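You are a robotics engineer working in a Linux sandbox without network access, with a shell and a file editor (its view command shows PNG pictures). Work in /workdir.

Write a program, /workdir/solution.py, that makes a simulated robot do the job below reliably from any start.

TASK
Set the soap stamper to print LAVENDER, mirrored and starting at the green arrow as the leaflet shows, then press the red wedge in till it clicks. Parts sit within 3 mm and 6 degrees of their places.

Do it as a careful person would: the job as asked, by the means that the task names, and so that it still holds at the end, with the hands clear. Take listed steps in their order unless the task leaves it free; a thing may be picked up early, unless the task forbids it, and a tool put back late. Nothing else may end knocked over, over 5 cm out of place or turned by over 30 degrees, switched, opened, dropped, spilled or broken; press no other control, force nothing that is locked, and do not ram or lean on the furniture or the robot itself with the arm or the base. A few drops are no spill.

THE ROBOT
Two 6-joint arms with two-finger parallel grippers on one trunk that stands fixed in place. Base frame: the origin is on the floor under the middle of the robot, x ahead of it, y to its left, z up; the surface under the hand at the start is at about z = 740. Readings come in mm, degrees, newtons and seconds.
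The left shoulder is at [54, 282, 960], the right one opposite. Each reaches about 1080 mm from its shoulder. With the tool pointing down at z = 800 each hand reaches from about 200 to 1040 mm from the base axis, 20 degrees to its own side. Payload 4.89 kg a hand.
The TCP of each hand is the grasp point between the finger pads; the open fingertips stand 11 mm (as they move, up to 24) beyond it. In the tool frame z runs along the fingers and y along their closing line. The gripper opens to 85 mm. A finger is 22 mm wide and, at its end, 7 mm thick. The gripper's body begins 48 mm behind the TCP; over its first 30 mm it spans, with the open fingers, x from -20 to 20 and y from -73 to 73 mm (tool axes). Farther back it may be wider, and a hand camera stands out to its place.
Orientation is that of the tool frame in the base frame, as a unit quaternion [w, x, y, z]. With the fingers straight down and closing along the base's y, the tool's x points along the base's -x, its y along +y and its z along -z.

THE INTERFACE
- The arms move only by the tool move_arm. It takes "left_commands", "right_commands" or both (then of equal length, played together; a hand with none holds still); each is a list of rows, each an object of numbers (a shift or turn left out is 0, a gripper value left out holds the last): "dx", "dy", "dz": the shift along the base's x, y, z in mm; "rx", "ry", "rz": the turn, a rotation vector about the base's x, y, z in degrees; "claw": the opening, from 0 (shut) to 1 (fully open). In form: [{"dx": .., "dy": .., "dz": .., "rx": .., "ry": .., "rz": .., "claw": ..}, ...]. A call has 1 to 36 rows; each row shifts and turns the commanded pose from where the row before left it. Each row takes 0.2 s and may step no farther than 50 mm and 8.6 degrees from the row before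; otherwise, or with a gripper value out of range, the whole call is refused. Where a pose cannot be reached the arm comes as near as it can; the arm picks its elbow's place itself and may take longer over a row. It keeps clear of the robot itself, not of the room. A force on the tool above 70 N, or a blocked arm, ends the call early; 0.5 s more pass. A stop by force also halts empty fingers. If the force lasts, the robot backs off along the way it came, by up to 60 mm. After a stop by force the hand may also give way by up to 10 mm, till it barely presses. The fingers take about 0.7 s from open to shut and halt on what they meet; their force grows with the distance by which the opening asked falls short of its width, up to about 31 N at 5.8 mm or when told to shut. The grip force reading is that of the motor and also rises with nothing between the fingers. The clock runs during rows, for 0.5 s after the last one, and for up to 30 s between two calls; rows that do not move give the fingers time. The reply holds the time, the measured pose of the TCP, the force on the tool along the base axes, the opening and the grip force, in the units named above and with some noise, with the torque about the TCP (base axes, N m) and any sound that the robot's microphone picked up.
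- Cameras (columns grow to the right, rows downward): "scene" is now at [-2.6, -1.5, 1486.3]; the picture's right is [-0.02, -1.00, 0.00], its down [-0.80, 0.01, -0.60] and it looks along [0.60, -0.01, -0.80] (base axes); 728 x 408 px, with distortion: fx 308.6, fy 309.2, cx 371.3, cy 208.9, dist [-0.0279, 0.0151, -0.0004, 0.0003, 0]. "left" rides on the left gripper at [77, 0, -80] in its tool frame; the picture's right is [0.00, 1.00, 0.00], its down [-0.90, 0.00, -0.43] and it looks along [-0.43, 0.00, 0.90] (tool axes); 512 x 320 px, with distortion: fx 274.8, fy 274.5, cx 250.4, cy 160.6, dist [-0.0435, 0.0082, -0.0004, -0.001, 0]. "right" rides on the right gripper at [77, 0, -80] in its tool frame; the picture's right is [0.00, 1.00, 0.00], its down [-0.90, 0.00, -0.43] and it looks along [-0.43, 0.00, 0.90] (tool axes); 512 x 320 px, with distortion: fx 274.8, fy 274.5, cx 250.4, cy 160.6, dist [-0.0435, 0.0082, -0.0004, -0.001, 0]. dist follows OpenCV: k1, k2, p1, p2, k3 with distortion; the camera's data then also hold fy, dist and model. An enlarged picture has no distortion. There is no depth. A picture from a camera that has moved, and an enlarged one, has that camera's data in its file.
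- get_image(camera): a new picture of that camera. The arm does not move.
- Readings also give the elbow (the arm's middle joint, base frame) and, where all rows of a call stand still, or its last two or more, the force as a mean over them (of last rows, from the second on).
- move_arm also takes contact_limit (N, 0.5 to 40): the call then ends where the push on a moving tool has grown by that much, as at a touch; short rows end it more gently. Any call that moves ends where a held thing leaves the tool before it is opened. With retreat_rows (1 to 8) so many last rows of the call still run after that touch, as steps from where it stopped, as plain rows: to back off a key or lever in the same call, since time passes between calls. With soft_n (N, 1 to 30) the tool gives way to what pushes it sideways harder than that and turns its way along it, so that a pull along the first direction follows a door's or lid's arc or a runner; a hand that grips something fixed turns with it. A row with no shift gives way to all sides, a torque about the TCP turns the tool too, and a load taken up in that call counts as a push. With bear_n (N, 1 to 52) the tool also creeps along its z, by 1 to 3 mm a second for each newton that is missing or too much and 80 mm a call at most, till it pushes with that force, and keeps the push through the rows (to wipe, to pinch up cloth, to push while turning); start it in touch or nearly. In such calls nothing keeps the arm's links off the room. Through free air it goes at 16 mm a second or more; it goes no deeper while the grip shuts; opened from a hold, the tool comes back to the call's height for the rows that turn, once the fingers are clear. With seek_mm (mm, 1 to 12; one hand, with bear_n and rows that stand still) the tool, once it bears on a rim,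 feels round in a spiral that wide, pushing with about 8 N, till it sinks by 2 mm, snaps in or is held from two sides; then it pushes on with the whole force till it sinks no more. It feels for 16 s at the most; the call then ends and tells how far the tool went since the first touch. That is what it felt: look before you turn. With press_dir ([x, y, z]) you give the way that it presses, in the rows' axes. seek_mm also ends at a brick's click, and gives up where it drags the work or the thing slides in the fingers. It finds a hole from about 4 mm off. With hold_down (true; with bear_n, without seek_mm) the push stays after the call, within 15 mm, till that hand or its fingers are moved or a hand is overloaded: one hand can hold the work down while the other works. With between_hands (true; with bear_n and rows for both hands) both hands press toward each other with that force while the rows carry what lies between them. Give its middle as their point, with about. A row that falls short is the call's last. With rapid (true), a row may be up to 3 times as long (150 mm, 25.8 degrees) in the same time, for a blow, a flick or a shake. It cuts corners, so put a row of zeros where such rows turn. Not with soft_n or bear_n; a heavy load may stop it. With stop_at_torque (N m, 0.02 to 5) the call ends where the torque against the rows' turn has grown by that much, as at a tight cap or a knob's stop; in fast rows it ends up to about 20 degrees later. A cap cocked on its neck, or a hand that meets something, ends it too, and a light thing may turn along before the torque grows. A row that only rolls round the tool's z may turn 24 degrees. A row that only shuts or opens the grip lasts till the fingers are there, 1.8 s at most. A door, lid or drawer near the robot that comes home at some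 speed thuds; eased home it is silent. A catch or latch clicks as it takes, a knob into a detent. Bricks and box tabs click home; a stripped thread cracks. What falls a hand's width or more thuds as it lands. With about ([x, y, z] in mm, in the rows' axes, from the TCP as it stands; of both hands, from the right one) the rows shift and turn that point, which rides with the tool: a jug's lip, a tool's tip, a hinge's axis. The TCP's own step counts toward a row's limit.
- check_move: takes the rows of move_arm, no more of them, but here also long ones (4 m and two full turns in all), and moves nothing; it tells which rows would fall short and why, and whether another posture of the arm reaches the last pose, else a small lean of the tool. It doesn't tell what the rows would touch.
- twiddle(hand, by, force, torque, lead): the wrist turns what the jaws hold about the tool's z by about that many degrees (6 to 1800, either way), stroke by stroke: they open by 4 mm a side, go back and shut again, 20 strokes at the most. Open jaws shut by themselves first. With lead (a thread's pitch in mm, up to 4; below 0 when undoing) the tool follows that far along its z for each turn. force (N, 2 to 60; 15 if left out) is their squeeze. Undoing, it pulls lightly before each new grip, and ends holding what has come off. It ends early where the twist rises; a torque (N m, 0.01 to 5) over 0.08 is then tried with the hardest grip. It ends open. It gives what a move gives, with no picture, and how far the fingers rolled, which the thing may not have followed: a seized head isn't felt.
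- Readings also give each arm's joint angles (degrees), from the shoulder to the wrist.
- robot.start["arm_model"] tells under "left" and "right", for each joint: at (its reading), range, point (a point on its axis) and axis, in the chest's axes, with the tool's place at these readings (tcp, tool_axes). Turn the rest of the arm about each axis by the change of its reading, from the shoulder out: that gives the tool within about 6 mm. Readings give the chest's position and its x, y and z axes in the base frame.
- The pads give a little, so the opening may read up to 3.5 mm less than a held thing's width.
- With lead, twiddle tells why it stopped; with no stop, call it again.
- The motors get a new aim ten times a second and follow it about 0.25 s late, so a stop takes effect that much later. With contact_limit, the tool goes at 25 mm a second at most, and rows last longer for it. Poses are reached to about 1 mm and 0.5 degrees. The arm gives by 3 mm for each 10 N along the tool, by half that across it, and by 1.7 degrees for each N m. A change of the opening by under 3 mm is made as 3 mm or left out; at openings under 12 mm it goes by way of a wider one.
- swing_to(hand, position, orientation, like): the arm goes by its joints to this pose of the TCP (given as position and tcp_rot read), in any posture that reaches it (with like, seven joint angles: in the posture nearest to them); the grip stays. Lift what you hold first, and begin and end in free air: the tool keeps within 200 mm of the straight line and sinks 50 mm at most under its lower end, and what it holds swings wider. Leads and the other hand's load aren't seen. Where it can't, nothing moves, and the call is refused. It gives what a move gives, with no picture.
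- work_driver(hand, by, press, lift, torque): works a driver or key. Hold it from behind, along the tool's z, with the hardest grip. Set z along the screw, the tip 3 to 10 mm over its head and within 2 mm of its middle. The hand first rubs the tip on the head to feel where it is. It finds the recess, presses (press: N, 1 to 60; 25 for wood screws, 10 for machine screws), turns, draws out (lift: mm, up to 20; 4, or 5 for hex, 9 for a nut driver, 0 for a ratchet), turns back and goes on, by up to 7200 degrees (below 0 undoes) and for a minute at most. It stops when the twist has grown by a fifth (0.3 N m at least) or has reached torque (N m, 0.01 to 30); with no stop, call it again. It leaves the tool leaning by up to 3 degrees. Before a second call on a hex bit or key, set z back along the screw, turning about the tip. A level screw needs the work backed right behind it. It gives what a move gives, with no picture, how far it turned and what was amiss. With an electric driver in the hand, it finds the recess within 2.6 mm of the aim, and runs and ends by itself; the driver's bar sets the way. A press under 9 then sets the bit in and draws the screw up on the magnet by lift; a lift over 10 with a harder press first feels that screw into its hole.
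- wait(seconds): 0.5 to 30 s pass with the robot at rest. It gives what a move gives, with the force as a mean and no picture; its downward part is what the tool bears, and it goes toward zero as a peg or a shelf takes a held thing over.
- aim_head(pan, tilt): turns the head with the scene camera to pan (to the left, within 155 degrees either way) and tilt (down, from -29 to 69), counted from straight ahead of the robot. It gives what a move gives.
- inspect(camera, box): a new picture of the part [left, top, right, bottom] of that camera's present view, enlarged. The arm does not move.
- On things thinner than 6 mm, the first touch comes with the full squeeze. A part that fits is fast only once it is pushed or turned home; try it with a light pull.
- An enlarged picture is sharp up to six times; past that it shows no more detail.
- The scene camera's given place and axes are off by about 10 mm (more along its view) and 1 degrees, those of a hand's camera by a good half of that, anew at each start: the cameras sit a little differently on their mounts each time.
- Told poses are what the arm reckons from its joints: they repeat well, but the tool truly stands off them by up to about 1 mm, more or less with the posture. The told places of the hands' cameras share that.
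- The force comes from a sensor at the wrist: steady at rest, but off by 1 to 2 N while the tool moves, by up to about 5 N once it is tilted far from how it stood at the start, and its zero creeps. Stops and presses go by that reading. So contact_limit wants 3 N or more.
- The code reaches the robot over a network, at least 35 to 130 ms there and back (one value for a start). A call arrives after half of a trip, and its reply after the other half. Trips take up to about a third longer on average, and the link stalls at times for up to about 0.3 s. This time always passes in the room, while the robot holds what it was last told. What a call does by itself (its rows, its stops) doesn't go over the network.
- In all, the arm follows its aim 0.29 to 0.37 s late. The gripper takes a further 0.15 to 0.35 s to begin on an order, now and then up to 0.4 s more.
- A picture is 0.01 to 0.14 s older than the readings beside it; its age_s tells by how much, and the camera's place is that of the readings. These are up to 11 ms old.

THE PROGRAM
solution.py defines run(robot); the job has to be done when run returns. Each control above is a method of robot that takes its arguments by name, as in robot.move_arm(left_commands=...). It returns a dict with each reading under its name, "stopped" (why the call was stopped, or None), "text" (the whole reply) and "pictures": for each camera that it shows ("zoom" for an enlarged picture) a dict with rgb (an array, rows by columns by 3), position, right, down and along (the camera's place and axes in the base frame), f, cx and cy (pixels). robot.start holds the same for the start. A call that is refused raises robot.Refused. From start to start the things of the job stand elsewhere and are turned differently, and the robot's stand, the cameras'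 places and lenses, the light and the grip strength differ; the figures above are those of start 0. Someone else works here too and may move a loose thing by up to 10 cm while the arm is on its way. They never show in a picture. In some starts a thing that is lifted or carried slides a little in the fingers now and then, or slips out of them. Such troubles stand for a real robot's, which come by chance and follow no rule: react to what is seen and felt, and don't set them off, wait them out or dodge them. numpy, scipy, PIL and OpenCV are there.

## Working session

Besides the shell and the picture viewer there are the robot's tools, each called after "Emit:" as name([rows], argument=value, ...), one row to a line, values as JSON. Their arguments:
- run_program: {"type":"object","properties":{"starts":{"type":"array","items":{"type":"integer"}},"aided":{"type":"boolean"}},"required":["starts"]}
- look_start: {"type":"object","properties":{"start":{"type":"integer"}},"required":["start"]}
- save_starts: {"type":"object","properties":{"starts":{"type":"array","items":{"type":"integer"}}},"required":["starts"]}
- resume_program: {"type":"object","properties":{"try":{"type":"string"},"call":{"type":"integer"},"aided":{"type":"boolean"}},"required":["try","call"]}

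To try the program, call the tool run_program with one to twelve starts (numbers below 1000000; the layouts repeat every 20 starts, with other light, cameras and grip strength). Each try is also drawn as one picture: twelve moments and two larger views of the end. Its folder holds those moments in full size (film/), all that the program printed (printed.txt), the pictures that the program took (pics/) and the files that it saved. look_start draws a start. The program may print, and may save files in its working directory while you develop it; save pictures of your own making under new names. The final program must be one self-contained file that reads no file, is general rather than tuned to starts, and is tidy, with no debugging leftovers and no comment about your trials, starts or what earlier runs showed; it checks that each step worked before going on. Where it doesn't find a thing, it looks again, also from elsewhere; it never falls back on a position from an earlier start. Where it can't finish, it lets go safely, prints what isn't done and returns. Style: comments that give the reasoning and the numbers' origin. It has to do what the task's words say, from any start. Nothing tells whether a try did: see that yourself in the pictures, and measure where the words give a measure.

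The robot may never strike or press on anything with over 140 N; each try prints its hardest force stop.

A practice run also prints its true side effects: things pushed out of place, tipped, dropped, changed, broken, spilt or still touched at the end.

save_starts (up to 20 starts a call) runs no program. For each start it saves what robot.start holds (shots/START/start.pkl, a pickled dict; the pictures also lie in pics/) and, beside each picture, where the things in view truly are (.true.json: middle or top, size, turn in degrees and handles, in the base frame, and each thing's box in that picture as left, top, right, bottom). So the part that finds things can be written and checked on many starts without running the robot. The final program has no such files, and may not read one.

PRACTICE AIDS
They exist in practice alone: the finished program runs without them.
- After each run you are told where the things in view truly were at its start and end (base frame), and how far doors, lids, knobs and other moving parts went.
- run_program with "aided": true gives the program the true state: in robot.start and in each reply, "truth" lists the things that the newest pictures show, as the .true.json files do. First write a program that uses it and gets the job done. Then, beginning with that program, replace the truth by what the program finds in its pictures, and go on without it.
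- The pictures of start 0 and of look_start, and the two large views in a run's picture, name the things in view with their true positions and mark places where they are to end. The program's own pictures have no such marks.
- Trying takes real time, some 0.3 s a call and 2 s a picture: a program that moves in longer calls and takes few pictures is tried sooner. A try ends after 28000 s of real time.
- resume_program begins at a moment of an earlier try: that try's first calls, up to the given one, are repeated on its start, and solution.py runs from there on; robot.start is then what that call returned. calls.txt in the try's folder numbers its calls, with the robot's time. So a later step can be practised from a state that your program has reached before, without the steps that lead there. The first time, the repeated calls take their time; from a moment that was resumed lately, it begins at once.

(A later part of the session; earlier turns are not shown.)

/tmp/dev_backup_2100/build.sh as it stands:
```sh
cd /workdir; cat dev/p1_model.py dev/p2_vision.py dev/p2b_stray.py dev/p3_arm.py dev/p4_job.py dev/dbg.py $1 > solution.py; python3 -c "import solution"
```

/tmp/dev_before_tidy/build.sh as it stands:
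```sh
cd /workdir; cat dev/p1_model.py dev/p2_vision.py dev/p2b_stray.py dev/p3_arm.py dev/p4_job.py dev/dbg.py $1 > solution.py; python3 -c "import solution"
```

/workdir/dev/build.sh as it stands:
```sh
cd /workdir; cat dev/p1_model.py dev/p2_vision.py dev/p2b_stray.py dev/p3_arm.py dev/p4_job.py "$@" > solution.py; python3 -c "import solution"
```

```bash
cd /workdir && sh dev/build.sh && wc -l solution.py && sed -n 1,420p solution.py
```

```text
1571 solution.py
"""Set the soap stamper to print LAVENDER and lock the line with the red wedge.

The head camera finds the stamper and the two type cases. Each hand then calibrates its
own camera on the letters of its case and reads them. Block by block, a hand grips the
block, measures how it sits in the fingers, lowers it into the channel, slides it up to
its neighbour and checks the line from above. The wedge goes last and is pressed home.

Lengths are in mm, angles in degrees, forces in N. A pose is a 4 x 4 matrix in the base frame.
"""
import itertools

import cv2
import numpy as np
from numpy.linalg import inv, norm
from scipy.optimize import least_squares
from scipy.spatial.transform import Rotation

# ------------------------------------------------------------------ the parts

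WORD = "LAVENDER"
WEDGE = "wedge"
LINE = (*WORD, WEDGE)
TABLE_Z = 740.0             # from the robot's data; each hand refines it when it calibrates

# Sizes of the parts, measured in close-ups from calibrated hand cameras.
# A block's frame lies in the middle of its foot: x along the line, y toward the letter's head.
BLOCK = np.array([15.0, 20.0, 24.4])
WEDGE_SIZE = np.array([13.7, 20.0, 23.0])
GLYPH_Z = 26.4              # the letter stands 2 mm proud of the block's dark face
BRASS_SIDE = (2.4, 24.0)    # a block's upright side, between its tapered foot and its dark face
TAPER = 2.0                 # the sole is this much smaller all round
WEDGE_FOOT = 6.0            # height of the wedge's taper
CASE = (65.0, 55.0, 13.0)   # a type case's half sizes and height
POCKET_Z = 8.0              # floor of its pockets, over the table
# The stamper's frame lies in the middle of the channel's floor, turned like the blocks in it.
# As on the leaflet, the line starts at +x, and the arrow lies on the side of the letters' feet.
FLOOR_Z = 36.0              # floor of the channel, over the table
RIM_Z = 10.0
RIM = (75.7, 17.35)         # half sizes of the brass frame
CHANNEL = (67.7, 10.4)      # half sizes of the room inside it
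BASE = (90.0, 32.0)         # half sizes of the wooden base
MARK_Z = -5.0               # its top, which bears both marks
ARROW = [(43.8, -25.0), (65.8, -30.5), (65.8, -19.5)]
RED_MARK = (7.0, 4.5, -60.4, -25.0)     # half sizes and middle

# Centre lines of the mirrored letters' round-ended strokes. F, P and Y aren't in the word,
# but have to be known so that they aren't taken for E, R and V.
GX, GY, STROKE_RADIUS = 4.6, 6.9, 1.2
STROKES = {
    "A": [[(-GX, -GY), (0, GY), (GX, -GY)], [(-3.2, -2.76), (3.2, -2.76)]],
    "D": [[(GX, GY), (-0.45, GY), (-GX, 3.1), (-GX, -3.1), (-0.45, -GY), (GX, -GY), (GX, GY)]],
    "E": [[(-GX, GY), (GX, GY), (GX, -GY), (-GX, -GY)], [(GX, 0), (-2.76, 0)]],
    "F": [[(-GX, GY), (GX, GY), (GX, -GY)], [(GX, 0), (-2.76, 0)]],
    "L": [[(GX, GY), (GX, -GY), (-GX, -GY)]],
    "N": [[(GX, -GY), (GX, GY), (-GX, -GY), (-GX, GY)]],
    "P": [[(GX, -GY), (GX, GY), (-1.85, GY), (-GX, 3.1), (-1.85, -0.7), (GX, -0.7)]],
    "R": [[(GX, -GY), (GX, GY), (-1.85, GY), (-GX, 3.2), (-1.85, -0.5), (GX, -0.5)],
          [(0, -0.5), (-GX, -GY)]],
    "V": [[(-GX, GY), (0, -GY), (GX, GY)]],
    "Y": [[(-GX, GY), (0, -0.28), (GX, GY)], [(0, -0.28), (0, -GY)]],
}

# Weights of red, green and blue under which a surface stands out from what lies round it.
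CREAM, BRASS, RED, GREEN, LIGHT = (0, 1, 0), (0.5, 0.5, -1), (1, -1, 0), (-1, 0.7, 0), (1, 1, 1)


def size_of(kind):
    return WEDGE_SIZE if kind == WEDGE else BLOCK


def top_of(kind):
    return WEDGE_SIZE[2] if kind == WEDGE else GLYPH_Z


def slot_x(index):
    """Middle of a letter in a line that is packed tight against the arrow's end."""
    return CHANNEL[0] - BLOCK[0] * (index + 0.5)


class Trouble(Exception):
    """A step didn't work out; the text says what was seen or felt."""


class Dropped(Trouble):
    """The fingers have lost what they held."""


# ------------------------------------------------------------------ geometry

def twist(v):
    """The pose for a shift v[:3] and a rotation vector v[3:]."""
    pose = np.eye(4)
    pose[:3, :3] = Rotation.from_rotvec(np.array(v[3:6], float), degrees=True).as_matrix()
    pose[:3, 3] = v[:3]
    return pose


def frame(x=0.0, y=0.0, z=0.0, yaw=0.0):
    return twist([x, y, z, 0, 0, yaw])


def pitch(angle):
    return twist([0, 0, 0, 0, angle, 0])


def turn_of(pose):
    return Rotation.from_matrix(pose[:3, :3]).as_rotvec(degrees=True)


def yaw_of(pose):
    return np.degrees(np.arctan2(pose[1, 0] - pose[0, 1], pose[0, 0] + pose[1, 1]))


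def wrap(angle):
    return (angle + 180) % 360 - 180


def apply(pose, points):
    return np.asarray(points, float) @ pose[:3, :3].T + pose[:3, 3]


def at_height(pose, z):
    pose = pose.copy()
    pose[2, 3] = z
    return pose


def grid(half_x, half_y, step, z=0.0):
    x, y = np.meshgrid(*(step * np.arange(-round(h / step), round(h / step) + 1) for h in (half_x, half_y)))
    return np.dstack([x, y, np.full(x.shape, float(z))])


def corners(half_x, half_y, x=0.0, y=0.0):
    """A rectangle, anticlockwise."""
    return [(x + i * half_x, y + j * half_y) for i, j in ((-1, -1), (1, -1), (1, 1), (-1, 1))]


class Box:
    """A solid that can hide things from a camera."""

    def __init__(self, pose, low, high):
        self.pose, self.low, self.high = pose, np.array(low, float), np.array(high, float)

    @staticmethod
    def around(pose, half_x, half_y, bottom, top):
        return Box(pose, (-half_x, -half_y, bottom), (half_x, half_y, top))

    def corners(self):
        return apply(self.pose, [(x, y, z) for x in (self.low[0], self.high[0])
                                 for y in (self.low[1], self.high[1]) for z in (self.low[2], self.high[2])])

    def top_under(self, points):
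        """The height of the top under each point, for a box that stands level; 0 beside it."""
        p = apply(inv(self.pose), points)[..., :2]
        return ((p > self.low[:2]) & (p < self.high[:2])).all(-1) * (self.pose[2, 3] + self.high[2])

    def hides(self, eye, points):
        eye = apply(inv(self.pose), eye)
        way = apply(inv(self.pose), points) - eye + 1e-9
        a, b = (self.low - eye) / way, (self.high - eye) / way
        enters, leaves = np.minimum(a, b).max(-1), np.maximum(a, b).min(-1)
        return (enters < leaves) & (enters < 1) & (leaves > 0)


def middle_of(kind, pose):
    return apply(pose, (0, 0, size_of(kind)[2] / 2))


def square(middle, half):
    return Box.around(frame(*middle), half, half, 0, 0).corners()


def box_of(kind, pose, margin=0.0):
    x, y, _ = size_of(kind)
    return Box.around(pose, x / 2 + margin, y / 2 + margin, -margin, top_of(kind) + margin)


# ------------------------------------------------------------------ seeing

class Picture:
    """A picture with its camera. fix leads from the camera's told pose to its true one."""

    def __init__(self, data, fix=np.eye(4), blinds=()):
        self.rgb = cv2.GaussianBlur(np.asarray(data["rgb"], np.float32), (0, 0), 0.7)
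        self.told = np.eye(4)
        self.told[:3] = np.c_[data["right"], data["down"], data["along"], data["position"]]
        self.pose = self.told @ fix
        self.focal = np.array([data["f"], data.get("fy", data["f"])])
        self.centre = np.array([data["cx"], data["cy"]])
        self.k1, self.k2 = data.get("dist", (0, 0))[:2]
        self.blinds = list(blinds)

    @property
    def eye(self):
        return self.pose[:3, 3]

    def project(self, points, pose=None):
        pose = self.pose if pose is None else pose
        p = (np.asarray(points, float) - pose[:3, 3]) @ pose[:3, :3]
        u = p[..., :2] / np.maximum(p[..., 2:], 1.0)
        r2 = np.minimum((u ** 2).sum(-1, keepdims=True), 2.5)
        return u * (1 + self.k1 * r2 + self.k2 * r2 ** 2) * self.focal + self.centre

    def colours(self, points):
        """The colours at an array of rows by columns of points; NaN outside the picture."""
        return cv2.remap(self.rgb, self.project(points).astype(np.float32), None, cv2.INTER_LINEAR,
                         borderValue=(np.nan,) * 3)

    def shows(self, points, blinds=()):
        """Which of the points lie in the picture with nothing known in front of them."""
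        u = self.project(points)
        seen = (u > 1).all(-1) & (u < np.array(self.rgb.shape[1::-1]) - 2).all(-1)
        for box in [*self.blinds, *blinds]:
            seen &= ~box.hides(self.eye, points)
        return seen


class Edges:
    """Points on an outline, with their outward normals and the tint that is stronger inside (None: any)."""

    def __init__(self, points, normals, tint):
        self.points, self.normals, self.tint = np.array(points, float), np.array(normals, float), tint

    @staticmethod
    def of_lines(lines, z, tint, step=1.0, trim=1.0):
        points, normals = [], []
        for a, b in np.array(lines, float):
            length = norm(b - a)
            along = (b - a) / length
            for s in np.linspace(trim, length - trim, max(2, int(length / step))):
                points.append([*(a + s * along), z])
                normals.append([along[1], -along[0], 0])
        return Edges(points, normals, tint)

    @staticmethod
    def of_polygon(polygon, z, tint, step=1.0):
        return Edges.of_lines(list(zip(polygon, polygon[1:] + polygon[:1])), z, tint, step)

    def part(self, keep):
        return Edges(self.points[keep], self.normals[keep], self.tint)

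    def moved(self, pose):
        return Edges(apply(pose, self.points), self.normals @ pose[:3, :3].T, self.tint)

    def shown(self, picture, pose, blinds=()):
        return self.part(picture.shows(apply(pose, self.points), blinds))

    def facing(self, picture, pose):
        """How wide a wall of 1 mm under each point looks from the camera; below 0 it is hidden."""
        way = apply(inv(pose), picture.eye) - self.points
        return (way * self.normals).sum(1) / way[:, 2]


def stroke_distance(letter, points):
    best = np.full(points.shape[:-1], np.inf)
    for line in STROKES[letter]:
        for a, b in zip(np.array(line[:-1]), np.array(line[1:])):
            t = np.clip((points[..., :2] - a) @ (b - a) / ((b - a) @ (b - a)), 0, 1)
            best = np.minimum(best, norm(points[..., :2] - a - t[..., None] * (b - a), axis=-1))
    return best


def glyph_edges(letter):
    """The outline of a letter: the flanks and round ends of its strokes, where these lie free."""
    lines = [pair for line in STROKES[letter] for a, b in zip(line, line[1:]) for pair in ((a, b), (b, a))]
    flanks = Edges.of_lines(lines, GLYPH_Z, CREAM, step=0.6, trim=0.0)
    ends = np.array([(*p, GLYPH_Z) for p in sorted({p for line in STROKES[letter] for p in line})])
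    angle = np.radians(np.arange(0, 360, 30))
    normals = np.r_[flanks.normals, np.tile(np.c_[np.cos(angle), np.sin(angle), 0 * angle], (len(ends), 1))]
    points = np.r_[flanks.points, np.repeat(ends, len(angle), 0)] + STROKE_RADIUS * normals
    free = stroke_distance(letter, points + 0.7 * normals) > STROKE_RADIUS + 0.68
    return Edges(points, normals, CREAM).part(free)


GLYPH_EDGES = {letter: glyph_edges(letter) for letter in STROKES}
GLYPH_IMAGES = {letter: np.clip(STROKE_RADIUS + 0.5 - stroke_distance(letter, grid(6, 8.5, 0.5)), 0, 1)
                .astype(np.float32) for letter in STROKES}
RIM_EDGES = Edges.of_polygon(corners(*RIM), RIM_Z, BRASS)
MARK_EDGES = [Edges.of_polygon(ARROW, MARK_Z, GREEN), Edges.of_polygon(corners(*RED_MARK), MARK_Z, RED)]


def find_edges(picture, edges, pose, reach):
    """How far along its normal each point's edge truly lies, and whether there is a clear one."""
    offsets = np.linspace(-reach - 0.3, reach + 0.3, 41)
    across = apply(pose, edges.points[:, None] + offsets[:, None] * edges.normals[:, None])
    colours = picture.colours(across)
    k = max(1, round(0.2 / (offsets[1] - offsets[0])))
    step = np.nan_to_num(colours[:, :-2 * k] - colours[:, 2 * k:])
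    drop = norm(step, axis=-1) if edges.tint is None else step @ np.array(edges.tint, np.float32)
    offsets = offsets[k:-k]
    best = (drop * (1 - 0.4 * np.minimum((offsets / reach) ** 2, 2))).argmax(1)     # of two alike, the nearer
    peak = drop[np.arange(len(drop)), best]
    weight = np.maximum(drop - 0.6 * peak[:, None], 0) * (abs(offsets - offsets[best, None]) < 0.6) + 1e-9
    clear = peak > max(4.0, 0.25 * np.percentile(peak, 70))     # 4 grey levels are more than the grain
    return (weight * offsets).sum(1) / weight.sum(1), clear


def fit_edges(picture, groups, pose, slack, reaches):
    """Move a model till its edges lie on the picture's.

    slack is how far the pose may be off, as a twist in its own frame; 0 fixes a coordinate.
    Gives the pose and the share of the points that lie within 0.4 mm of an edge.
    """
    groups = [edges for edges in groups if len(edges.points)]
    free = np.flatnonzero(slack)
    v = np.zeros(6)
    for reach in reaches:
        now = pose @ twist(v)
        points, found, normals = [np.zeros((0, 3))], [np.zeros((0, 3))], [np.zeros((0, 3))]
        for edges in groups:
            shift, clear = find_edges(picture, edges, now, reach)
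            points.append(edges.points[clear])
            normals.append(edges.normals[clear])
            found.append(points[-1] + shift[clear, None] * normals[-1])
        points, found, normals = map(np.concatenate, (points, found, normals))
        if len(points) < 12:
            return pose, 0.0
        # gauge turns a miss in the picture into mm along the edge's normal.
        pixels = picture.project(apply(now, found))
        along = picture.project(apply(now, found + np.cross(normals, [0, 0, 1]))) - pixels
        gauge = np.c_[-along[:, 1], along[:, 0]]
        gauge /= (gauge * (picture.project(apply(now, found + normals)) - pixels)).sum(1)[:, None]

        def misses(x):
            v[free] = x
            return ((picture.project(apply(pose @ twist(v), points)) - pixels) * gauge).sum(1)

        def costs(x, scale=0.2 * reach):
            # Cauchy's loss lets stray edges go; the slack counts like a point that is good to 0.2 mm.
            off = misses(x) / scale
            return np.r_[scale * np.sign(off) * np.sqrt(np.log1p(off ** 2)), 0.2 * x / np.array(slack)[free]]

        off = misses(least_squares(costs, v[free], max_nfev=20).x)
    return pose @ twist(v), (abs(off) < 0.4).sum() / sum(len(e.points) for e in groups)


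STANDING = (3, 3, 0, 0, 0, 5)       # slack of a thing that stands on a known level
ANY_LEVEL = (6, 6, 10, 0, 0, 5)     # the same, seen by a camera that isn't calibrated yet
HELD = (0.05, 0.5, 3, 0, 3, 1)      # slack of a block between the pads


def top_edges(picture, kind, pose):
    """The edges on a block's top that can be trusted from this camera."""
    if kind == WEDGE:
        top = Edges.of_polygon(corners(*WEDGE_SIZE[:2] / 2), WEDGE_SIZE[2], RED, 0.5)
        crease = top.facing(picture, pose) > 0.03       # where a red side shows, only the brightness changes
        return [top.part(~crease), Edges(top.points[crease], top.normals[crease], None)]
    # Where the letter's wall shows, the light decides whether its top or its foot makes the edge.
    # And an edge is sure to stand out only where the dark face lies behind it.
    glyph = GLYPH_EDGES[kind]
    way = apply(inv(pose), picture.eye) - glyph.points
    behind = glyph.points - way * (GLYPH_Z - BLOCK[2]) / way[:, 2:]
    return [glyph.part((glyph.facing(picture, pose) < 0.15) & (abs(behind[:, :2]) < BLOCK[:2] / 2 - 0.4).all(1))]


def side_edges(picture, pose, half, z):
    """The level edges at that height on those sides of a block that face the camera."""
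    edges = Edges.of_polygon(corners(*half), z, None, 0.5)
    return edges.part(edges.facing(picture, pose) > 0.2).shown(picture, pose)


def fit_block(picture, kind, pose, slack=STANDING, alone=False):
    """The exact pose of a standing letter or wedge from one that is a few mm off, or None."""
    groups = [*top_edges(picture, kind, pose)]
    if alone and kind != WEDGE:
        groups.append(side_edges(picture, pose, BLOCK[:2] / 2, BRASS_SIDE[1]))
    reaches = (5, 3, 1.5, 0.8, 0.6) if kind == WEDGE else (2, 1.5, 0.8, 0.6)
    pose, support = fit_edges(picture, groups, pose, slack, reaches)
    # Edges can line up by chance, so the whole top has to look right too.
    if kind == WEDGE:
        alike = wedge_like(picture.colours(apply(pose, grid(5, 8, 1, WEDGE_SIZE[2])))).mean() > 0.3
    else:
        score, letter, _ = read_letter(picture, [pose], 1)
        alike = letter == kind and score > 0.9 * GOOD_MATCH
    return pose if support > 0.7 and alike else None


def held_edges(picture, kind, pose):
    """The edges of a block that show between the fingers."""
    half = size_of(kind)[:2] / 2
    if kind != WEDGE:
        return top_edges(picture, kind, pose) + [side_edges(picture, pose, half, z) for z in BRASS_SIDE]
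    top = Edges.of_polygon(corners(*half - (0, TAPER)), WEDGE_SIZE[2], None, 0.5)
    return [top.part(top.normals[:, 0] > 0.5), top.part(top.normals[:, 0] < -0.5),
            side_edges(picture, pose, half - TAPER, 0)]


def fit_held(picture, kind, pose):
    """The pose of a block between the pads that was last at pose, or None.

    One view tells distance poorly. But a block that slips follows its weight: it sinks, and it
    tips about the pads. Those two motions can be told well.
    """
    pad = frame(z=BLOCK[2] - 5)
    best, best_support = None, 0.75
    for down, tip in itertools.product((0, 2.5, 5, 7.5, -2.5), (0, -7, 7)):
        start = pose @ pad @ frame(z=-down) @ pitch(tip)
        groups = [edges.moved(inv(pad)) for edges in held_edges(picture, kind, start @ inv(pad))]
        fitted, support = fit_edges(picture, groups, start, HELD, (1.5, 0.8, 0.6))
        if support > best_support:
            best, best_support = fitted @ inv(pad), support + 0.03      # of two alike, the smaller slip
        if support > 0.92:
            break
    return best


def read_letter(picture, poses, spread):
    """Match all letters within spread mm of each pose. Gives the best: score, letter and pose."""
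    best = (0.0, None, None)
    patch = grid(6 + spread, 8.5 + spread, 0.5, GLYPH_Z)
    for pose in poses:
        green = np.nan_to_num(picture.colours(apply(pose, patch))[..., 1])
        for letter, image in GLYPH_IMAGES.items():
            _, score, _, (i, j) = cv2.minMaxLoc(cv2.matchTemplate(green, image, cv2.TM_CCOEFF_NORMED))
            if score > best[0]:
                best = (score, letter, pose @ frame(i / 2 - spread, j / 2 - spread))
    return best


GOOD_MATCH = 0.75           # a letter matches itself with over 0.85, anything else stays under 0.7
```

```bash
cd /workdir && sed -n 420,900p solution.py
```

```text
GOOD_MATCH = 0.75           # a letter matches itself with over 0.85, anything else stays under 0.7


def peaks(image, least, radius):
    """Row and column of the local maxima over least, the highest first."""
    image = np.nan_to_num(image).copy()
    while image.max() > least:
        row, column = np.unravel_index(image.argmax(), image.shape)
        yield row, column
        cv2.circle(image, (int(column), int(row)), radius, 0, -1)


def disc(radius):
    return cv2.getStructuringElement(cv2.MORPH_ELLIPSE, (2 * radius + 1, 2 * radius + 1))


def ramp(value, low, high):
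    return np.clip((value - low) / (high - low), 0, 1)


def wedge_like(colours):
    r, g, b = np.moveaxis(np.nan_to_num(colours), -1, 0)
    return ramp((r - 2 * g + b) / (r + 30), 0.2, 0.35)      # the wedge has over 0.4, the cases' wood under 0.17


def brass_like(colours):
    _, g, b = np.moveaxis(colours, -1, 0)
    return ramp((g - b) / (g + 10), 0.4, 0.6)               # brass has about 0.7, any wood under 0.4


def find_letters(picture, middle, half, foot_z, slack=STANDING):
    """All upright letters round middle whose feet stand at foot_z, as (letter, pose)."""
    plane = apply(frame(*middle[:2], foot_z), grid(half, half, 0.5, GLYPH_Z))
    green = np.nan_to_num(picture.colours(plane)[..., 1])
    ground = cv2.morphologyEx(green, cv2.MORPH_OPEN, disc(6))       # wipes out the 2.4 mm strokes, even if blurred
    strokes = ((green > 1.3 * ground + 10) & (ground > 0)).astype(np.float32)
    reads = [read_letter(picture, [frame(*plane[at][:2], foot_z, yaw) for yaw in range(0, 360, 6)], 6)
             for at in itertools.islice(peaks(cv2.GaussianBlur(strokes, (0, 0), 10), 0.08, 26), 30)]
    found = []
    for score, letter, pose in sorted(reads, key=lambda read: -read[0]):
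        if score > GOOD_MATCH and all(norm(pose[:2, 3] - other[:2, 3]) > 13 for _, other in found):
            pose = fit_block(picture, letter, pose, slack)
            if pose is not None:
                found.append((letter, pose))
    return found


def find_wedges(picture, middle, half, foot_z):
    """The upright wedge, seen from above, as a list of (WEDGE, pose)."""
    plane = apply(frame(*middle[:2], foot_z), grid(half, half, 0.5, WEDGE_SIZE[2]))
    red = (wedge_like(picture.colours(plane)) > 0.5).astype(np.uint8)
    found = []
    for outline in cv2.findContours(cv2.morphologyEx(red, cv2.MORPH_OPEN, disc(3)),
                                    cv2.RETR_EXTERNAL, cv2.CHAIN_APPROX_SIMPLE)[0]:
        if 200 < cv2.contourArea(outline) / 4 < 800:                    # the top alone has 280 mm2
            (column, row), _, angle = cv2.minAreaRect(outline)
            poses = [fit_block(picture, WEDGE, frame(*plane[round(row), round(column), :2], foot_z, yaw))
                     for yaw in (angle, angle + 90)]
            found += [(WEDGE, pose) for pose in poses if pose is not None][:1]
    return found


def on_paper(colours):
    """The share of white among these colours: the leaflet's drawings have white all round them."""
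    high, low = np.nan_to_num(colours).max(-1), np.nan_to_num(colours).min(-1)
    return np.mean((high - low < 0.14 * high) & (high > 0.6 * np.percentile(high, 90)))


def ring_round(pose, radius):
    angle = np.radians(np.arange(0, 360, 5))
    return apply(pose, radius * np.c_[np.cos(angle), np.sin(angle), 0 * angle])[None]


def find_cases(picture, middle, half):
    """Middles of the type cases, 130 x 110 mm of dark brown on the light table."""
    plane = apply(frame(*middle[:2], TABLE_Z + 15), grid(half, half, 4))
    colours = np.nan_to_num(picture.colours(plane))
    r, g, b = colours.transpose(2, 0, 1)
    table = cv2.morphologyEx(g, cv2.MORPH_CLOSE, np.ones((45, 45), np.uint8))
    brown = (g < 0.6 * table) & (r > 1.15 * g) & (g > b) & (r - g > 0.6 * (g - b))
    share = cv2.GaussianBlur(cv2.blur(brown.astype(np.float32), (25, 25)), (0, 0), 3)
    places = [plane[at] for at in peaks(share, 0.35, 30)]
    return [p for p in places if on_paper(picture.colours(ring_round(frame(*p), 100))) < 0.45]


def find_frames(picture, middle, half, floor_z):
    """Rough poses of what looks like the stamper's brass frame, the likeliest first, either way round."""
    step = 2.0
    plane = apply(frame(*middle[:2], floor_z), grid(half, half, step, RIM_Z))
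    colours = picture.colours(plane)
    yellow = (colours[..., 1] - colours[..., 2]) / (colours[..., 1] + 60)
    yellow = np.nan_to_num(yellow, nan=np.nanmedian(yellow)).astype(np.float32)
    yaws = np.arange(0, 180, 3)
    scores = []
    for yaw in yaws:
        p = abs(apply(frame(yaw=-yaw), grid(92, 92, step))[..., :2])
        outside = (p - RIM).max(-1)
        rails, band = (outside < 0) & (outside > -7), (outside > 1) & (outside < 12)
        scores.append(cv2.filter2D(yellow, -1, (rails / rails.sum() - band / band.sum()).astype(np.float32)))
    scores = np.array(scores)
    poses = [frame(*plane[row, column, :2], floor_z, yaws[scores[:, row, column].argmax()])
             for _, (row, column) in zip(range(6), peaks(scores.max(0), 0.06, 40))]
    return [p for p in poses if on_paper(picture.colours(ring_round(p, 110))) < 0.45]


def fit_stamper(picture, pose, line):
    """The stamper's exact pose from one that is a few mm off, or None.

    line holds the blocks in it, as (kind, pose in the stamper's frame).
    """
    blocks = [box_of(kind, pose @ place, 0.5) for kind, place in line]
    brass = Box.around(pose, RIM[0] + 0.5, RIM[1] + 0.5, MARK_Z, RIM_Z)
    groups = [RIM_EDGES.shown(picture, pose, blocks)]
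    groups += [edges.shown(picture, pose, [brass, *blocks]) for edges in MARK_EDGES]
    groups += [top_edges(picture, kind, pose @ place)[0].moved(place).shown(picture, pose)
               for kind, place in line if kind != WEDGE]
    groups = [edges for edges in groups if len(edges.points)]
    # The long sides would agree with any shift along the line, so the edges across it are judged apart.
    across = np.concatenate([abs(edges.normals[:, 0]) > 0.2 for edges in groups] or [[]])
    if across.sum() < 30 or len(across) < 70:
        return None
    # Glare can turn the brass white, so once the frame is nearly in place any step in colour counts.
    fine = [Edges(edges.points, edges.normals, None) if edges.tint == BRASS else edges for edges in groups]
    best, best_support = None, 0.68      # a true fit has over 0.75, a false one about 0.5 to 0.6
    for along in (0, -4, 4, -8, 8):
        fitted, _ = fit_edges(picture, groups, pose @ frame(along), STANDING, (3.5, 2))
        fitted, _ = fit_edges(picture, fine, fitted, (3, 3, 0.5, 0, 0, 3), (1.2, 0.7))
        found = [find_edges(picture, edges, fitted, 1.0) for edges in fine]
        good = np.concatenate([clear & (abs(shift) < 0.5) for shift, clear in found])
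        support = min(good[across].mean(), good[~across].mean())
        if support > best_support:
            best, best_support = fitted, support
        if support > 0.8:
            break
    return best


def shows_marks(picture, pose):
    """Whether the green arrow or the red mark is where this pose of the stamper has it."""
    arrow = picture.colours(apply(pose @ frame(59, -25), grid(4, 1.5, 1, MARK_Z)))
    mark = picture.colours(apply(pose @ frame(*RED_MARK[2:]), grid(5, 2.5, 1, MARK_Z)))
    return np.mean(arrow[..., 1] > arrow[..., 0] + 8) > 0.4 or np.mean(wedge_like(mark)) > 0.4


def find_standing(pictures, middle, half, levels):
    """The blocks that stand upright with their feet at one of these nearby heights, as (kind, pose).

    One view leaves a block's level open; it is the one on which another view agrees.
    """
    found = []
    for picture in pictures:
        for kind, pose in (find_letters(picture, middle, half, levels[0])
                           + find_wedges(picture, middle, half, levels[0])):
            ray = apply(pose, (0, 0, top_of(kind))) - picture.eye
            for level, other in itertools.product(levels, pictures):
                guess = frame(*ray * (level - levels[0]) / ray[2]) @ pose
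                if other is picture or any(norm(guess[:2, 3] - p[:2, 3]) < 13 for _, p in found):
                    continue
                second = fit_block(other, kind, guess)
                if second is not None and norm(second[:3, 3] - guess[:3, 3]) < 1.7:
                    found.append((kind, second))
    return found

# ------------------------------------------------------------------ a block that lies anyhow

class Shape:
    """Sample points on the faces and edges of a block, about its middle."""

    def __init__(self, kind):
        half = size_of(kind) / 2
        self.middle = frame(z=half[2])
        levels = ((half[:2] - TAPER, 0), (half[:2], WEDGE_FOOT if kind == WEDGE else BRASS_SIDE[0]),
                  (half[:2], 2 * half[2]))
        sole, ankle, top = ([(x, y, z - half[2]) for x, y in corners(*size)] for size, z in levels)
        faces = [top, sole[::-1]] + [[low[i - 1], low[i], high[i], high[i - 1]]
                                     for low, high in ((sole, ankle), (ankle, top)) for i in range(4)]
        spots, beside = [], {}
        for face in faces:
            a, b, c, d = np.array(face)
            area = np.cross(c - a, d - b) / 2       # as a vector along the outward normal
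            spots += [((a + b + c + d) / 20 + 0.8 * corner, area, face is top) for corner in (a, b, c, d)]
            spots += [((a + b + c + d) / 4, area, face is top)]
            beside.update({edge: area / norm(area) for edge in zip(face, face[1:] + face[:1])})
        self.spots, self.areas, self.on_top = map(np.array, zip(*spots))
        points = []
        for a, b in (edge for edge in beside if edge[0] < edge[1]):
            along = np.subtract(b, a)
            count = int(np.ceil(norm(along) / 4))
            points += [(a + (i + 0.5) / count * along, along / count, (beside[a, b], beside[b, a]))
                       for i in range(count)]
        self.points, self.pieces, self.sides = map(np.array, zip(*points))
        self.sharp = (self.sides[:, 0] * self.sides[:, 1]).sum(1) < 0.5
        # Points on the letter count for, points on the dark face beside it against.
        self.glyph = grid(6, 8, 2, half[2] + 1).reshape(-1, 3)
        self.signs = np.zeros(len(self.glyph))
        if kind != WEDGE:
            distance = stroke_distance(kind, self.glyph)
            self.signs = (distance < 0.9) / np.sum(distance < 0.9) - (distance > 1.8) / np.sum(distance > 1.8)


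class Evidence:
    """What one picture says for a block of some kind, with the stamper and the known blocks left out."""

    def __init__(self, picture, kind, stamper, blocks):
        def outline(points):
            return cv2.convexHull(picture.project(points).round().astype(np.int32))

        self.picture = picture
        per_mm = picture.focal[0] / (picture.eye[2] - stamper[2, 3])
        rgb = cv2.GaussianBlur(picture.rgb, (0, 0), 0.25 * per_mm)
        body = wedge_like(rgb) if kind == WEDGE else brass_like(rgb)
        # A letter is about 3 times as bright as the face round it, and a 4 mm disc doesn't fit into its strokes.
        green = np.log(rgb[..., 1] + 20)
        self.ink = ramp(cv2.morphologyEx(green, cv2.MORPH_TOPHAT, disc(round(2 * per_mm))), 0.25, 0.7)
        self.ink *= 1 - brass_like(rgb)
        face = body if kind == WEDGE else cv2.dilate(self.ink, disc(round(3.5 * per_mm)))
        self.likeness = np.dstack([body, face]).astype(np.float32)
        # An edge counts by its share of the steepest slope within 1 mm, so that faint ones count too.
        slopes = [cv2.Sobel(np.log(rgb + 20), -1, *order, scale=per_mm / 8) for order in ((1, 0), (0, 1))]
        steepest = cv2.dilate(norm(np.dstack(slopes), axis=-1), disc(round(per_mm)))
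        self.slopes = [slope / (steepest[..., None] + 0.08) for slope in slopes]

        alike = np.zeros(body.shape, np.uint8)      # the stamper's own part of the block's colour
        cv2.fillConvexPoly(alike, outline(
            Box.around(stamper @ frame(*RED_MARK[2:]), RED_MARK[0] + 1, RED_MARK[1] + 1, MARK_Z, MARK_Z).corners()
            if kind == WEDGE else Box.around(stamper, RIM[0] + 1, RIM[1] + 1, MARK_Z, RIM_Z).corners()), 1)
        self.likeness[alike > 0, 0] *= 0.25
        for size, z in ((RIM, MARK_Z), (RIM, RIM_Z), (CHANNEL, RIM_Z), (CHANNEL, 0)):
            line = Edges.of_polygon(corners(*size), z, None, step=10).points
            for slope in self.slopes:
                cv2.polylines(slope, [outline(apply(stamper, line))], True, (0,) * 3, round(1.5 * per_mm))
        for box in [*blocks, *picture.blinds]:
            for image in (self.likeness, self.ink, *self.slopes):
                cv2.fillConvexPoly(image, outline(box.corners()), (0,) * 3)

    def scores(self, shape, turns, middles):
        """How well colours, edges and the letter bear out each of these poses of the shape."""
        def pixels(points):
            return self.picture.project(points @ turns.transpose(0, 2, 1) + middles[:, None]).astype(np.float32)

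        def read(image, at):
            return cv2.remap(image, at, None, cv2.INTER_LINEAR)

        way = np.einsum("nji,nj->ni", turns, self.picture.eye - middles)
        seen = np.maximum(way @ shape.areas.T, 0)
        likeness = read(self.likeness, pixels(shape.spots))
        colour = (np.where(shape.on_top, likeness[..., 1], likeness[..., 0]) * seen).sum(1) / seen.sum(1)

        at = pixels(shape.points)
        along = pixels(shape.points + shape.pieces) - at
        slope = norm(read(self.slopes[0], at) * along[..., 1:] - read(self.slopes[1], at) * along[..., :1], axis=-1)
        fronts = (np.einsum("nk,mik->nmi", way, shape.sides) > 0).sum(-1)
        shown = (fronts == 1) | (fronts == 2) & shape.sharp         # the outline, and the creases within it
        edge = (shown * slope).sum(1) / (shown * norm(along, axis=-1)).sum(1)
        letter = read(self.ink, pixels(shape.glyph)) @ shape.signs * ramp(way[:, 2] / norm(way, axis=1), 0.1, 0.5)
        return 0.4 * colour + 0.6 * edge + 0.4 * letter


GOOD_STRAY = 0.28           # in close views a block scores over 0.3, even on brass; mere background about 0.2


def find_stray(views, kind, middle, half, solids):
    """The pose of a block that lies anyhow within half of middle, on top of these solids, and its score.

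    Many guesses are drawn where all views have the block's colours; the best are refined by trial and error.
    """
    shape, chance = Shape(kind), np.random.default_rng(0)
    quarter_turns = Rotation.create_group("O")
    plane = apply(frame(*middle[:2]), grid(half + 30, half + 30, 1))
    ground = cv2.erode(np.max([solid.top_under(plane) for solid in solids], axis=0).astype(np.float32), disc(2))

    def clearance(turns, middles):
        points = shape.points @ turns.transpose(0, 2, 1) + middles[:, None]
        at = (points - plane[0, 0])[..., :2].astype(np.float32)
        return (points[..., 2] - cv2.remap(ground, at, None, cv2.INTER_NEAREST, borderMode=cv2.BORDER_REPLICATE)).min(1)

    def best_of(turns, middles, groups):
        matrices = turns.as_matrix()
        scores = np.mean([view.scores(shape, matrices, middles) for view in views], axis=0)
        scores -= 0.03 * np.maximum(abs(clearance(matrices, middles) + 1.5) - 4, 0)     # a pocket is 5 mm deep
        best = scores.reshape(groups, -1).argmax(1) + np.arange(groups) * (len(scores) // groups)
        best = best[np.argsort(-scores[best])]
        return turns[best], middles[best], scores[best]

    cells = np.dstack([plane[..., :2], ground + 15])[30:-30, 30:-30]
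    weight = np.prod([cv2.remap(view.likeness.max(-1), view.picture.project(cells).astype(np.float32), None,
                                cv2.INTER_LINEAR) + 0.02 for view in views], axis=0).ravel().astype(float)
    count = 12000
    tilt = chance.normal(0, 30, (count, 3)) * (chance.random((count, 1)) < 0.5)
    turns = (Rotation.from_rotvec(tilt, degrees=True) * Rotation.from_euler("z", chance.uniform(0, 2, (count, 1)))
             * quarter_turns[chance.integers(24, size=count)])
    middles = chance.choice(cells.reshape(-1, 3), count, p=weight / weight.sum())
    middles[:, 2] -= clearance(turns.as_matrix(), middles)
    turns, middles, scores = best_of(turns, middles, 200)
    for spread, kept in zip(np.geomspace(2.5, 0.15, 50), np.geomspace(200, 6, 50).astype(int)):
        tries = 2000 // kept
        parent = np.repeat(np.arange(kept), tries)
        change = spread * chance.normal(size=(len(parent), 6)) * chance.uniform(0, 1.5, (len(parent), 1))
        swap = quarter_turns[chance.integers(24, size=len(parent))].as_rotvec()     # another face uppermost
        swap *= chance.random((len(parent), 1)) < 0.2
        change[::tries], swap[::tries] = 0, 0
        turns, middles, scores = best_of(
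            Rotation.from_rotvec(5 * change[:, 3:], degrees=True) * turns[parent] * Rotation.from_rotvec(swap),
            middles[parent] + change[:, :3], kept)
    return twist([*middles[0], *turns[0].as_rotvec(degrees=True)]) @ inv(shape.middle), scores[0]


def stamper_solids(pose):
    """The base, the channel's floor and the four walls round it."""
    (x, y), (u, v) = RIM, CHANNEL
    walls = [Box(pose @ frame(yaw=yaw), (*low, 0), (*high, RIM_Z))
             for yaw in (0, 180) for low, high in (((-x, v), (x, y)), ((u, -y), (x, y)))]
    return [Box.around(pose, *BASE, -FLOOR_Z, MARK_Z), Box.around(pose, *RIM, MARK_Z, 0), *walls]


# ------------------------------------------------------------------ an arm

TIP = 24.0                  # the fingertips stand this far beyond the TCP when nearly shut
FINGER = (11.0, 7.0)        # a finger's half width and its thickness
FULL_OPENING = 85.0
EMPTY_WIDTH = 8.0           # no block is this thin
TOUCH = 6.0                 # a push that stands clear of the force reading's 1 to 2 N of error
GRIP_Z = 13.0               # fingertips over a gripped block's foot: 3 mm over the rim when it is seated
CLEAR_Z = FLOOR_Z + GLYPH_Z + 10    # over the table: clears the letters in the stamper
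CAMERA_SLANT = 25.55        # with the tool leaning by this, its camera looks straight down
STEEP_LEAN = 15.0           # it looks nearly so, and the wrist stays further from the leaflet
MOUNT = frame(77.1, 0, -80.4) @ pitch(-CAMERA_SLANT) @ frame(yaw=90)    # the camera's told pose on the tool
DOWN = pitch(180)           # the tool points down and closes along y


def tool(position, yaw, lean=0.0):
    return frame(*position, yaw) @ DOWN @ pitch(lean)


def row(shift=(0, 0, 0), turn=(0, 0, 0)):
    return dict(zip(("dx", "dy", "dz", "rx", "ry", "rz"), map(float, (*shift, *turn))))


def solve_camera(views, places):
    """The error of a camera's mount, from letters that were seen from several poses.

    views holds (picture, letter's index, pixel), places the letters' rough places.
    Gives the fix, the letters' true height and the remaining miss in pixels.
    """
    def misses(v):
        points = np.c_[v[7:].reshape(-1, 2), np.full(len(places), v[6])]
        off = [picture.project(points[i], picture.told @ twist(v[:6])) - pixel for picture, i, pixel in views]
        # The mount is told to about 6 mm and 0.6 degrees; a letter is found to about 0.2 pixels.
        return np.r_[np.ravel(off), 0.2 * v[:3] / 6, 0.2 * v[3:6] / 0.6]

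    result = least_squares(misses, np.r_[np.zeros(6), places[0][2], np.ravel(places[:, :2])], loss="soft_l1")
    return twist(result.x[:6]), result.x[6], np.sqrt(np.mean(result.fun[:-6] ** 2))


class Arm:
    """One arm with its gripper and its camera."""

    def __init__(self, robot, side):
        self.robot, self.side = robot, side
        self.outward = 1 if side == "left" else -1
        self.reply = robot.start
        self.heard = ""             # the replies' texts, which name the sounds
        self.holding = False
        self.camera = robot.start["pictures"][side]
        self.offset = np.zeros(3)
        self.trust_camera(Picture(self.camera))
        self.fix = np.eye(4)        # the error of the camera's mount, once that is calibrated
        self.table = TABLE_Z
        self.case = None            # the pose of its type case, once that has been read
        # The arm moves in an upright plane through its first axis, and the tool hangs beside that plane.
        model = robot.start["arm_model"][side]
        self.first_axis = np.array(model["point"][0][:2]) + robot.start["chest position"][:2]
        self.tool_offset = np.subtract(model["point"][6], model["point"][0]) @ model["axis"][1]
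        self.roll_range = min(np.abs(model["range"][6]))
        points = np.array(model["point"])
        in_plane = points - np.outer(points @ model["axis"][1], model["axis"][1])
        self.shoulder_z = points[1, 2] + robot.start["chest position"][2]
        self.length = norm(in_plane[3] - in_plane[1]) + norm(in_plane[4] - in_plane[3])
        self.wrist_link = abs((model["tcp"] - points[5]) @ model["axis"][5])
        self.hand_length = abs((model["tcp"] - points[5]) @ model["axis"][6])

    @property
    def pose(self):
        w, x, y, z = self.reply[self.side + "_tcp_rot"]
        pose = frame(*(self.offset + self.reply[self.side + "_position"]))
        pose[:3, :3] = Rotation.from_quat([x, y, z, w]).as_matrix()
        return pose

    def trust_camera(self, picture):
        """The TCP's reading stands up to 2 mm off the camera's told pose, in which all is measured."""
        self.offset += (picture.told @ inv(MOUNT))[:3, 3] - self.position

    @property
    def position(self):
        return self.pose[:3, 3]

    @property
    def width(self):
        return self.reply[self.side + "_width"]

    @property
    def force(self):
        return np.array(self.reply[self.side + "_force"])

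    @property
    def safe_z(self):
        """The TCP's height at which a block in the fingers clears everything on the table."""
        return self.table + CLEAR_Z + GRIP_Z + TIP

    def easy_yaw(self, position):
        """The tool's yaw at this place with the wrist's last joint in the middle of its range."""
        x, y = position[:2] - self.first_axis
        return np.degrees(np.arctan2(y, x) - np.arcsin(self.tool_offset / np.hypot(x, y)))

    def split(self, pose):
        """A tool pose as position, yaw and lean vector. The yaw runs as the wrist's joint does."""
        upright = pose @ DOWN
        easy = self.easy_yaw(pose[:3, 3])
        yaw = easy + wrap(yaw_of(upright) - easy)
        return np.r_[pose[:3, 3], turn_of(frame(yaw=-yaw) @ upright)[:2], yaw]

    def roll_left(self, pose):
        """By how much the wrist's last joint stays short of its stop at this pose."""
        return self.roll_range - abs(self.split(pose)[5] - self.easy_yaw(pose[:3, 3]))

    def reach_left(self, pose):
        """By how much the arm is short of full stretch at this pose."""
        wrist = apply(pose, (0, 0, -self.hand_length))
        plane = frame(*self.first_axis, self.shoulder_z, self.easy_yaw(wrist))
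        (x, _, z), (u, _, w) = apply(inv(plane), wrist), (inv(plane) @ pose)[:3, 2]
        return self.length - norm([x, z] - self.wrist_link * np.array([-w, u]) / np.hypot(u, w))

    def play(self, rows, limit=None):
        """Run rows. With limit they end where the push has grown by that much; gives whether it did."""
        options = {"contact_limit": limit} if limit else {}
        for first in range(0, len(rows), 36):
            try:
                self.reply = self.robot.move_arm(**{self.side + "_commands": rows[first:first + 36]}, **options)
            except self.robot.Refused as refusal:
                raise Trouble(f"a move of the {self.side} arm was refused: {refusal}")
            self.heard += self.reply["text"]
            stopped = self.reply["stopped"]
            if self.holding and (self.width < EMPTY_WIDTH or "left the tool" in (stopped or "")):
                self.holding = False
                raise Dropped(f"the block slipped out of the {self.side} hand")
            if stopped and not limit:
                raise Trouble(f"the {self.side} arm was stopped: {stopped}")
            if stopped:
                return True
        return False

    def go(self, goal, step=30.0, opening=None, limit=None):
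        """Go straight to a pose through free air, easing in and out."""
        start, end = self.split(self.pose), self.split(goal)
        # A row may turn by 8.6 degrees; 7.5 leave room for lean and yaw not adding up exactly.
        count = int(max(norm(end[:3] - start[:3]) / step, norm(end[3:] - start[3:]) / 7.5)) + 1
        shares = np.cumsum([0, 0.5] + [1] * (count - 1) + [0.5] if count > 1 else [0, 1]) / count
        poses = [frame(*v[:3], v[5]) @ twist([0, 0, 0, v[3], v[4], 0])
                 for v in start + shares[:, None] * (end - start)]
        rows = [row(b[:3, 3] - a[:3, 3], turn_of(b @ inv(a))) for a, b in zip(poses, poses[1:])]
        if opening is not None and not self.holding:
            rows[0]["claw"] = opening / FULL_OPENING
        if self.play(rows + [row()], limit):       # a row at rest, so that the next picture is of this pose
            raise Trouble(f"the {self.side} hand met something")
        # Poses are reached to about 1 mm and 0.5 degrees, so four times that is a failure.
        if norm(self.position - goal[:3, 3]) > 4 or norm(turn_of(self.pose @ inv(goal))) > 2:
            raise Trouble(f"the {self.side} arm fell short of {goal[:3, 3].round()}")

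    def settle(self, goal, across):
        """Take out the error along one direction. The joints move in steps that are worth up to 1 mm."""
        self.go(goal, step=10)
        for _ in range(2):
            error = (goal[:3, 3] - self.position) @ across
            if abs(error) > 0.6:
                self.play([row(error * across)])

    def shift(self, shift, step=10.0, limit=None):
        """Shift in rows of step mm. With limit, gives whether something was touched."""
        count = max(1, int(np.ceil(norm(shift) / step)))
        return self.play([row(np.array(shift) / count)] * count, limit)
```

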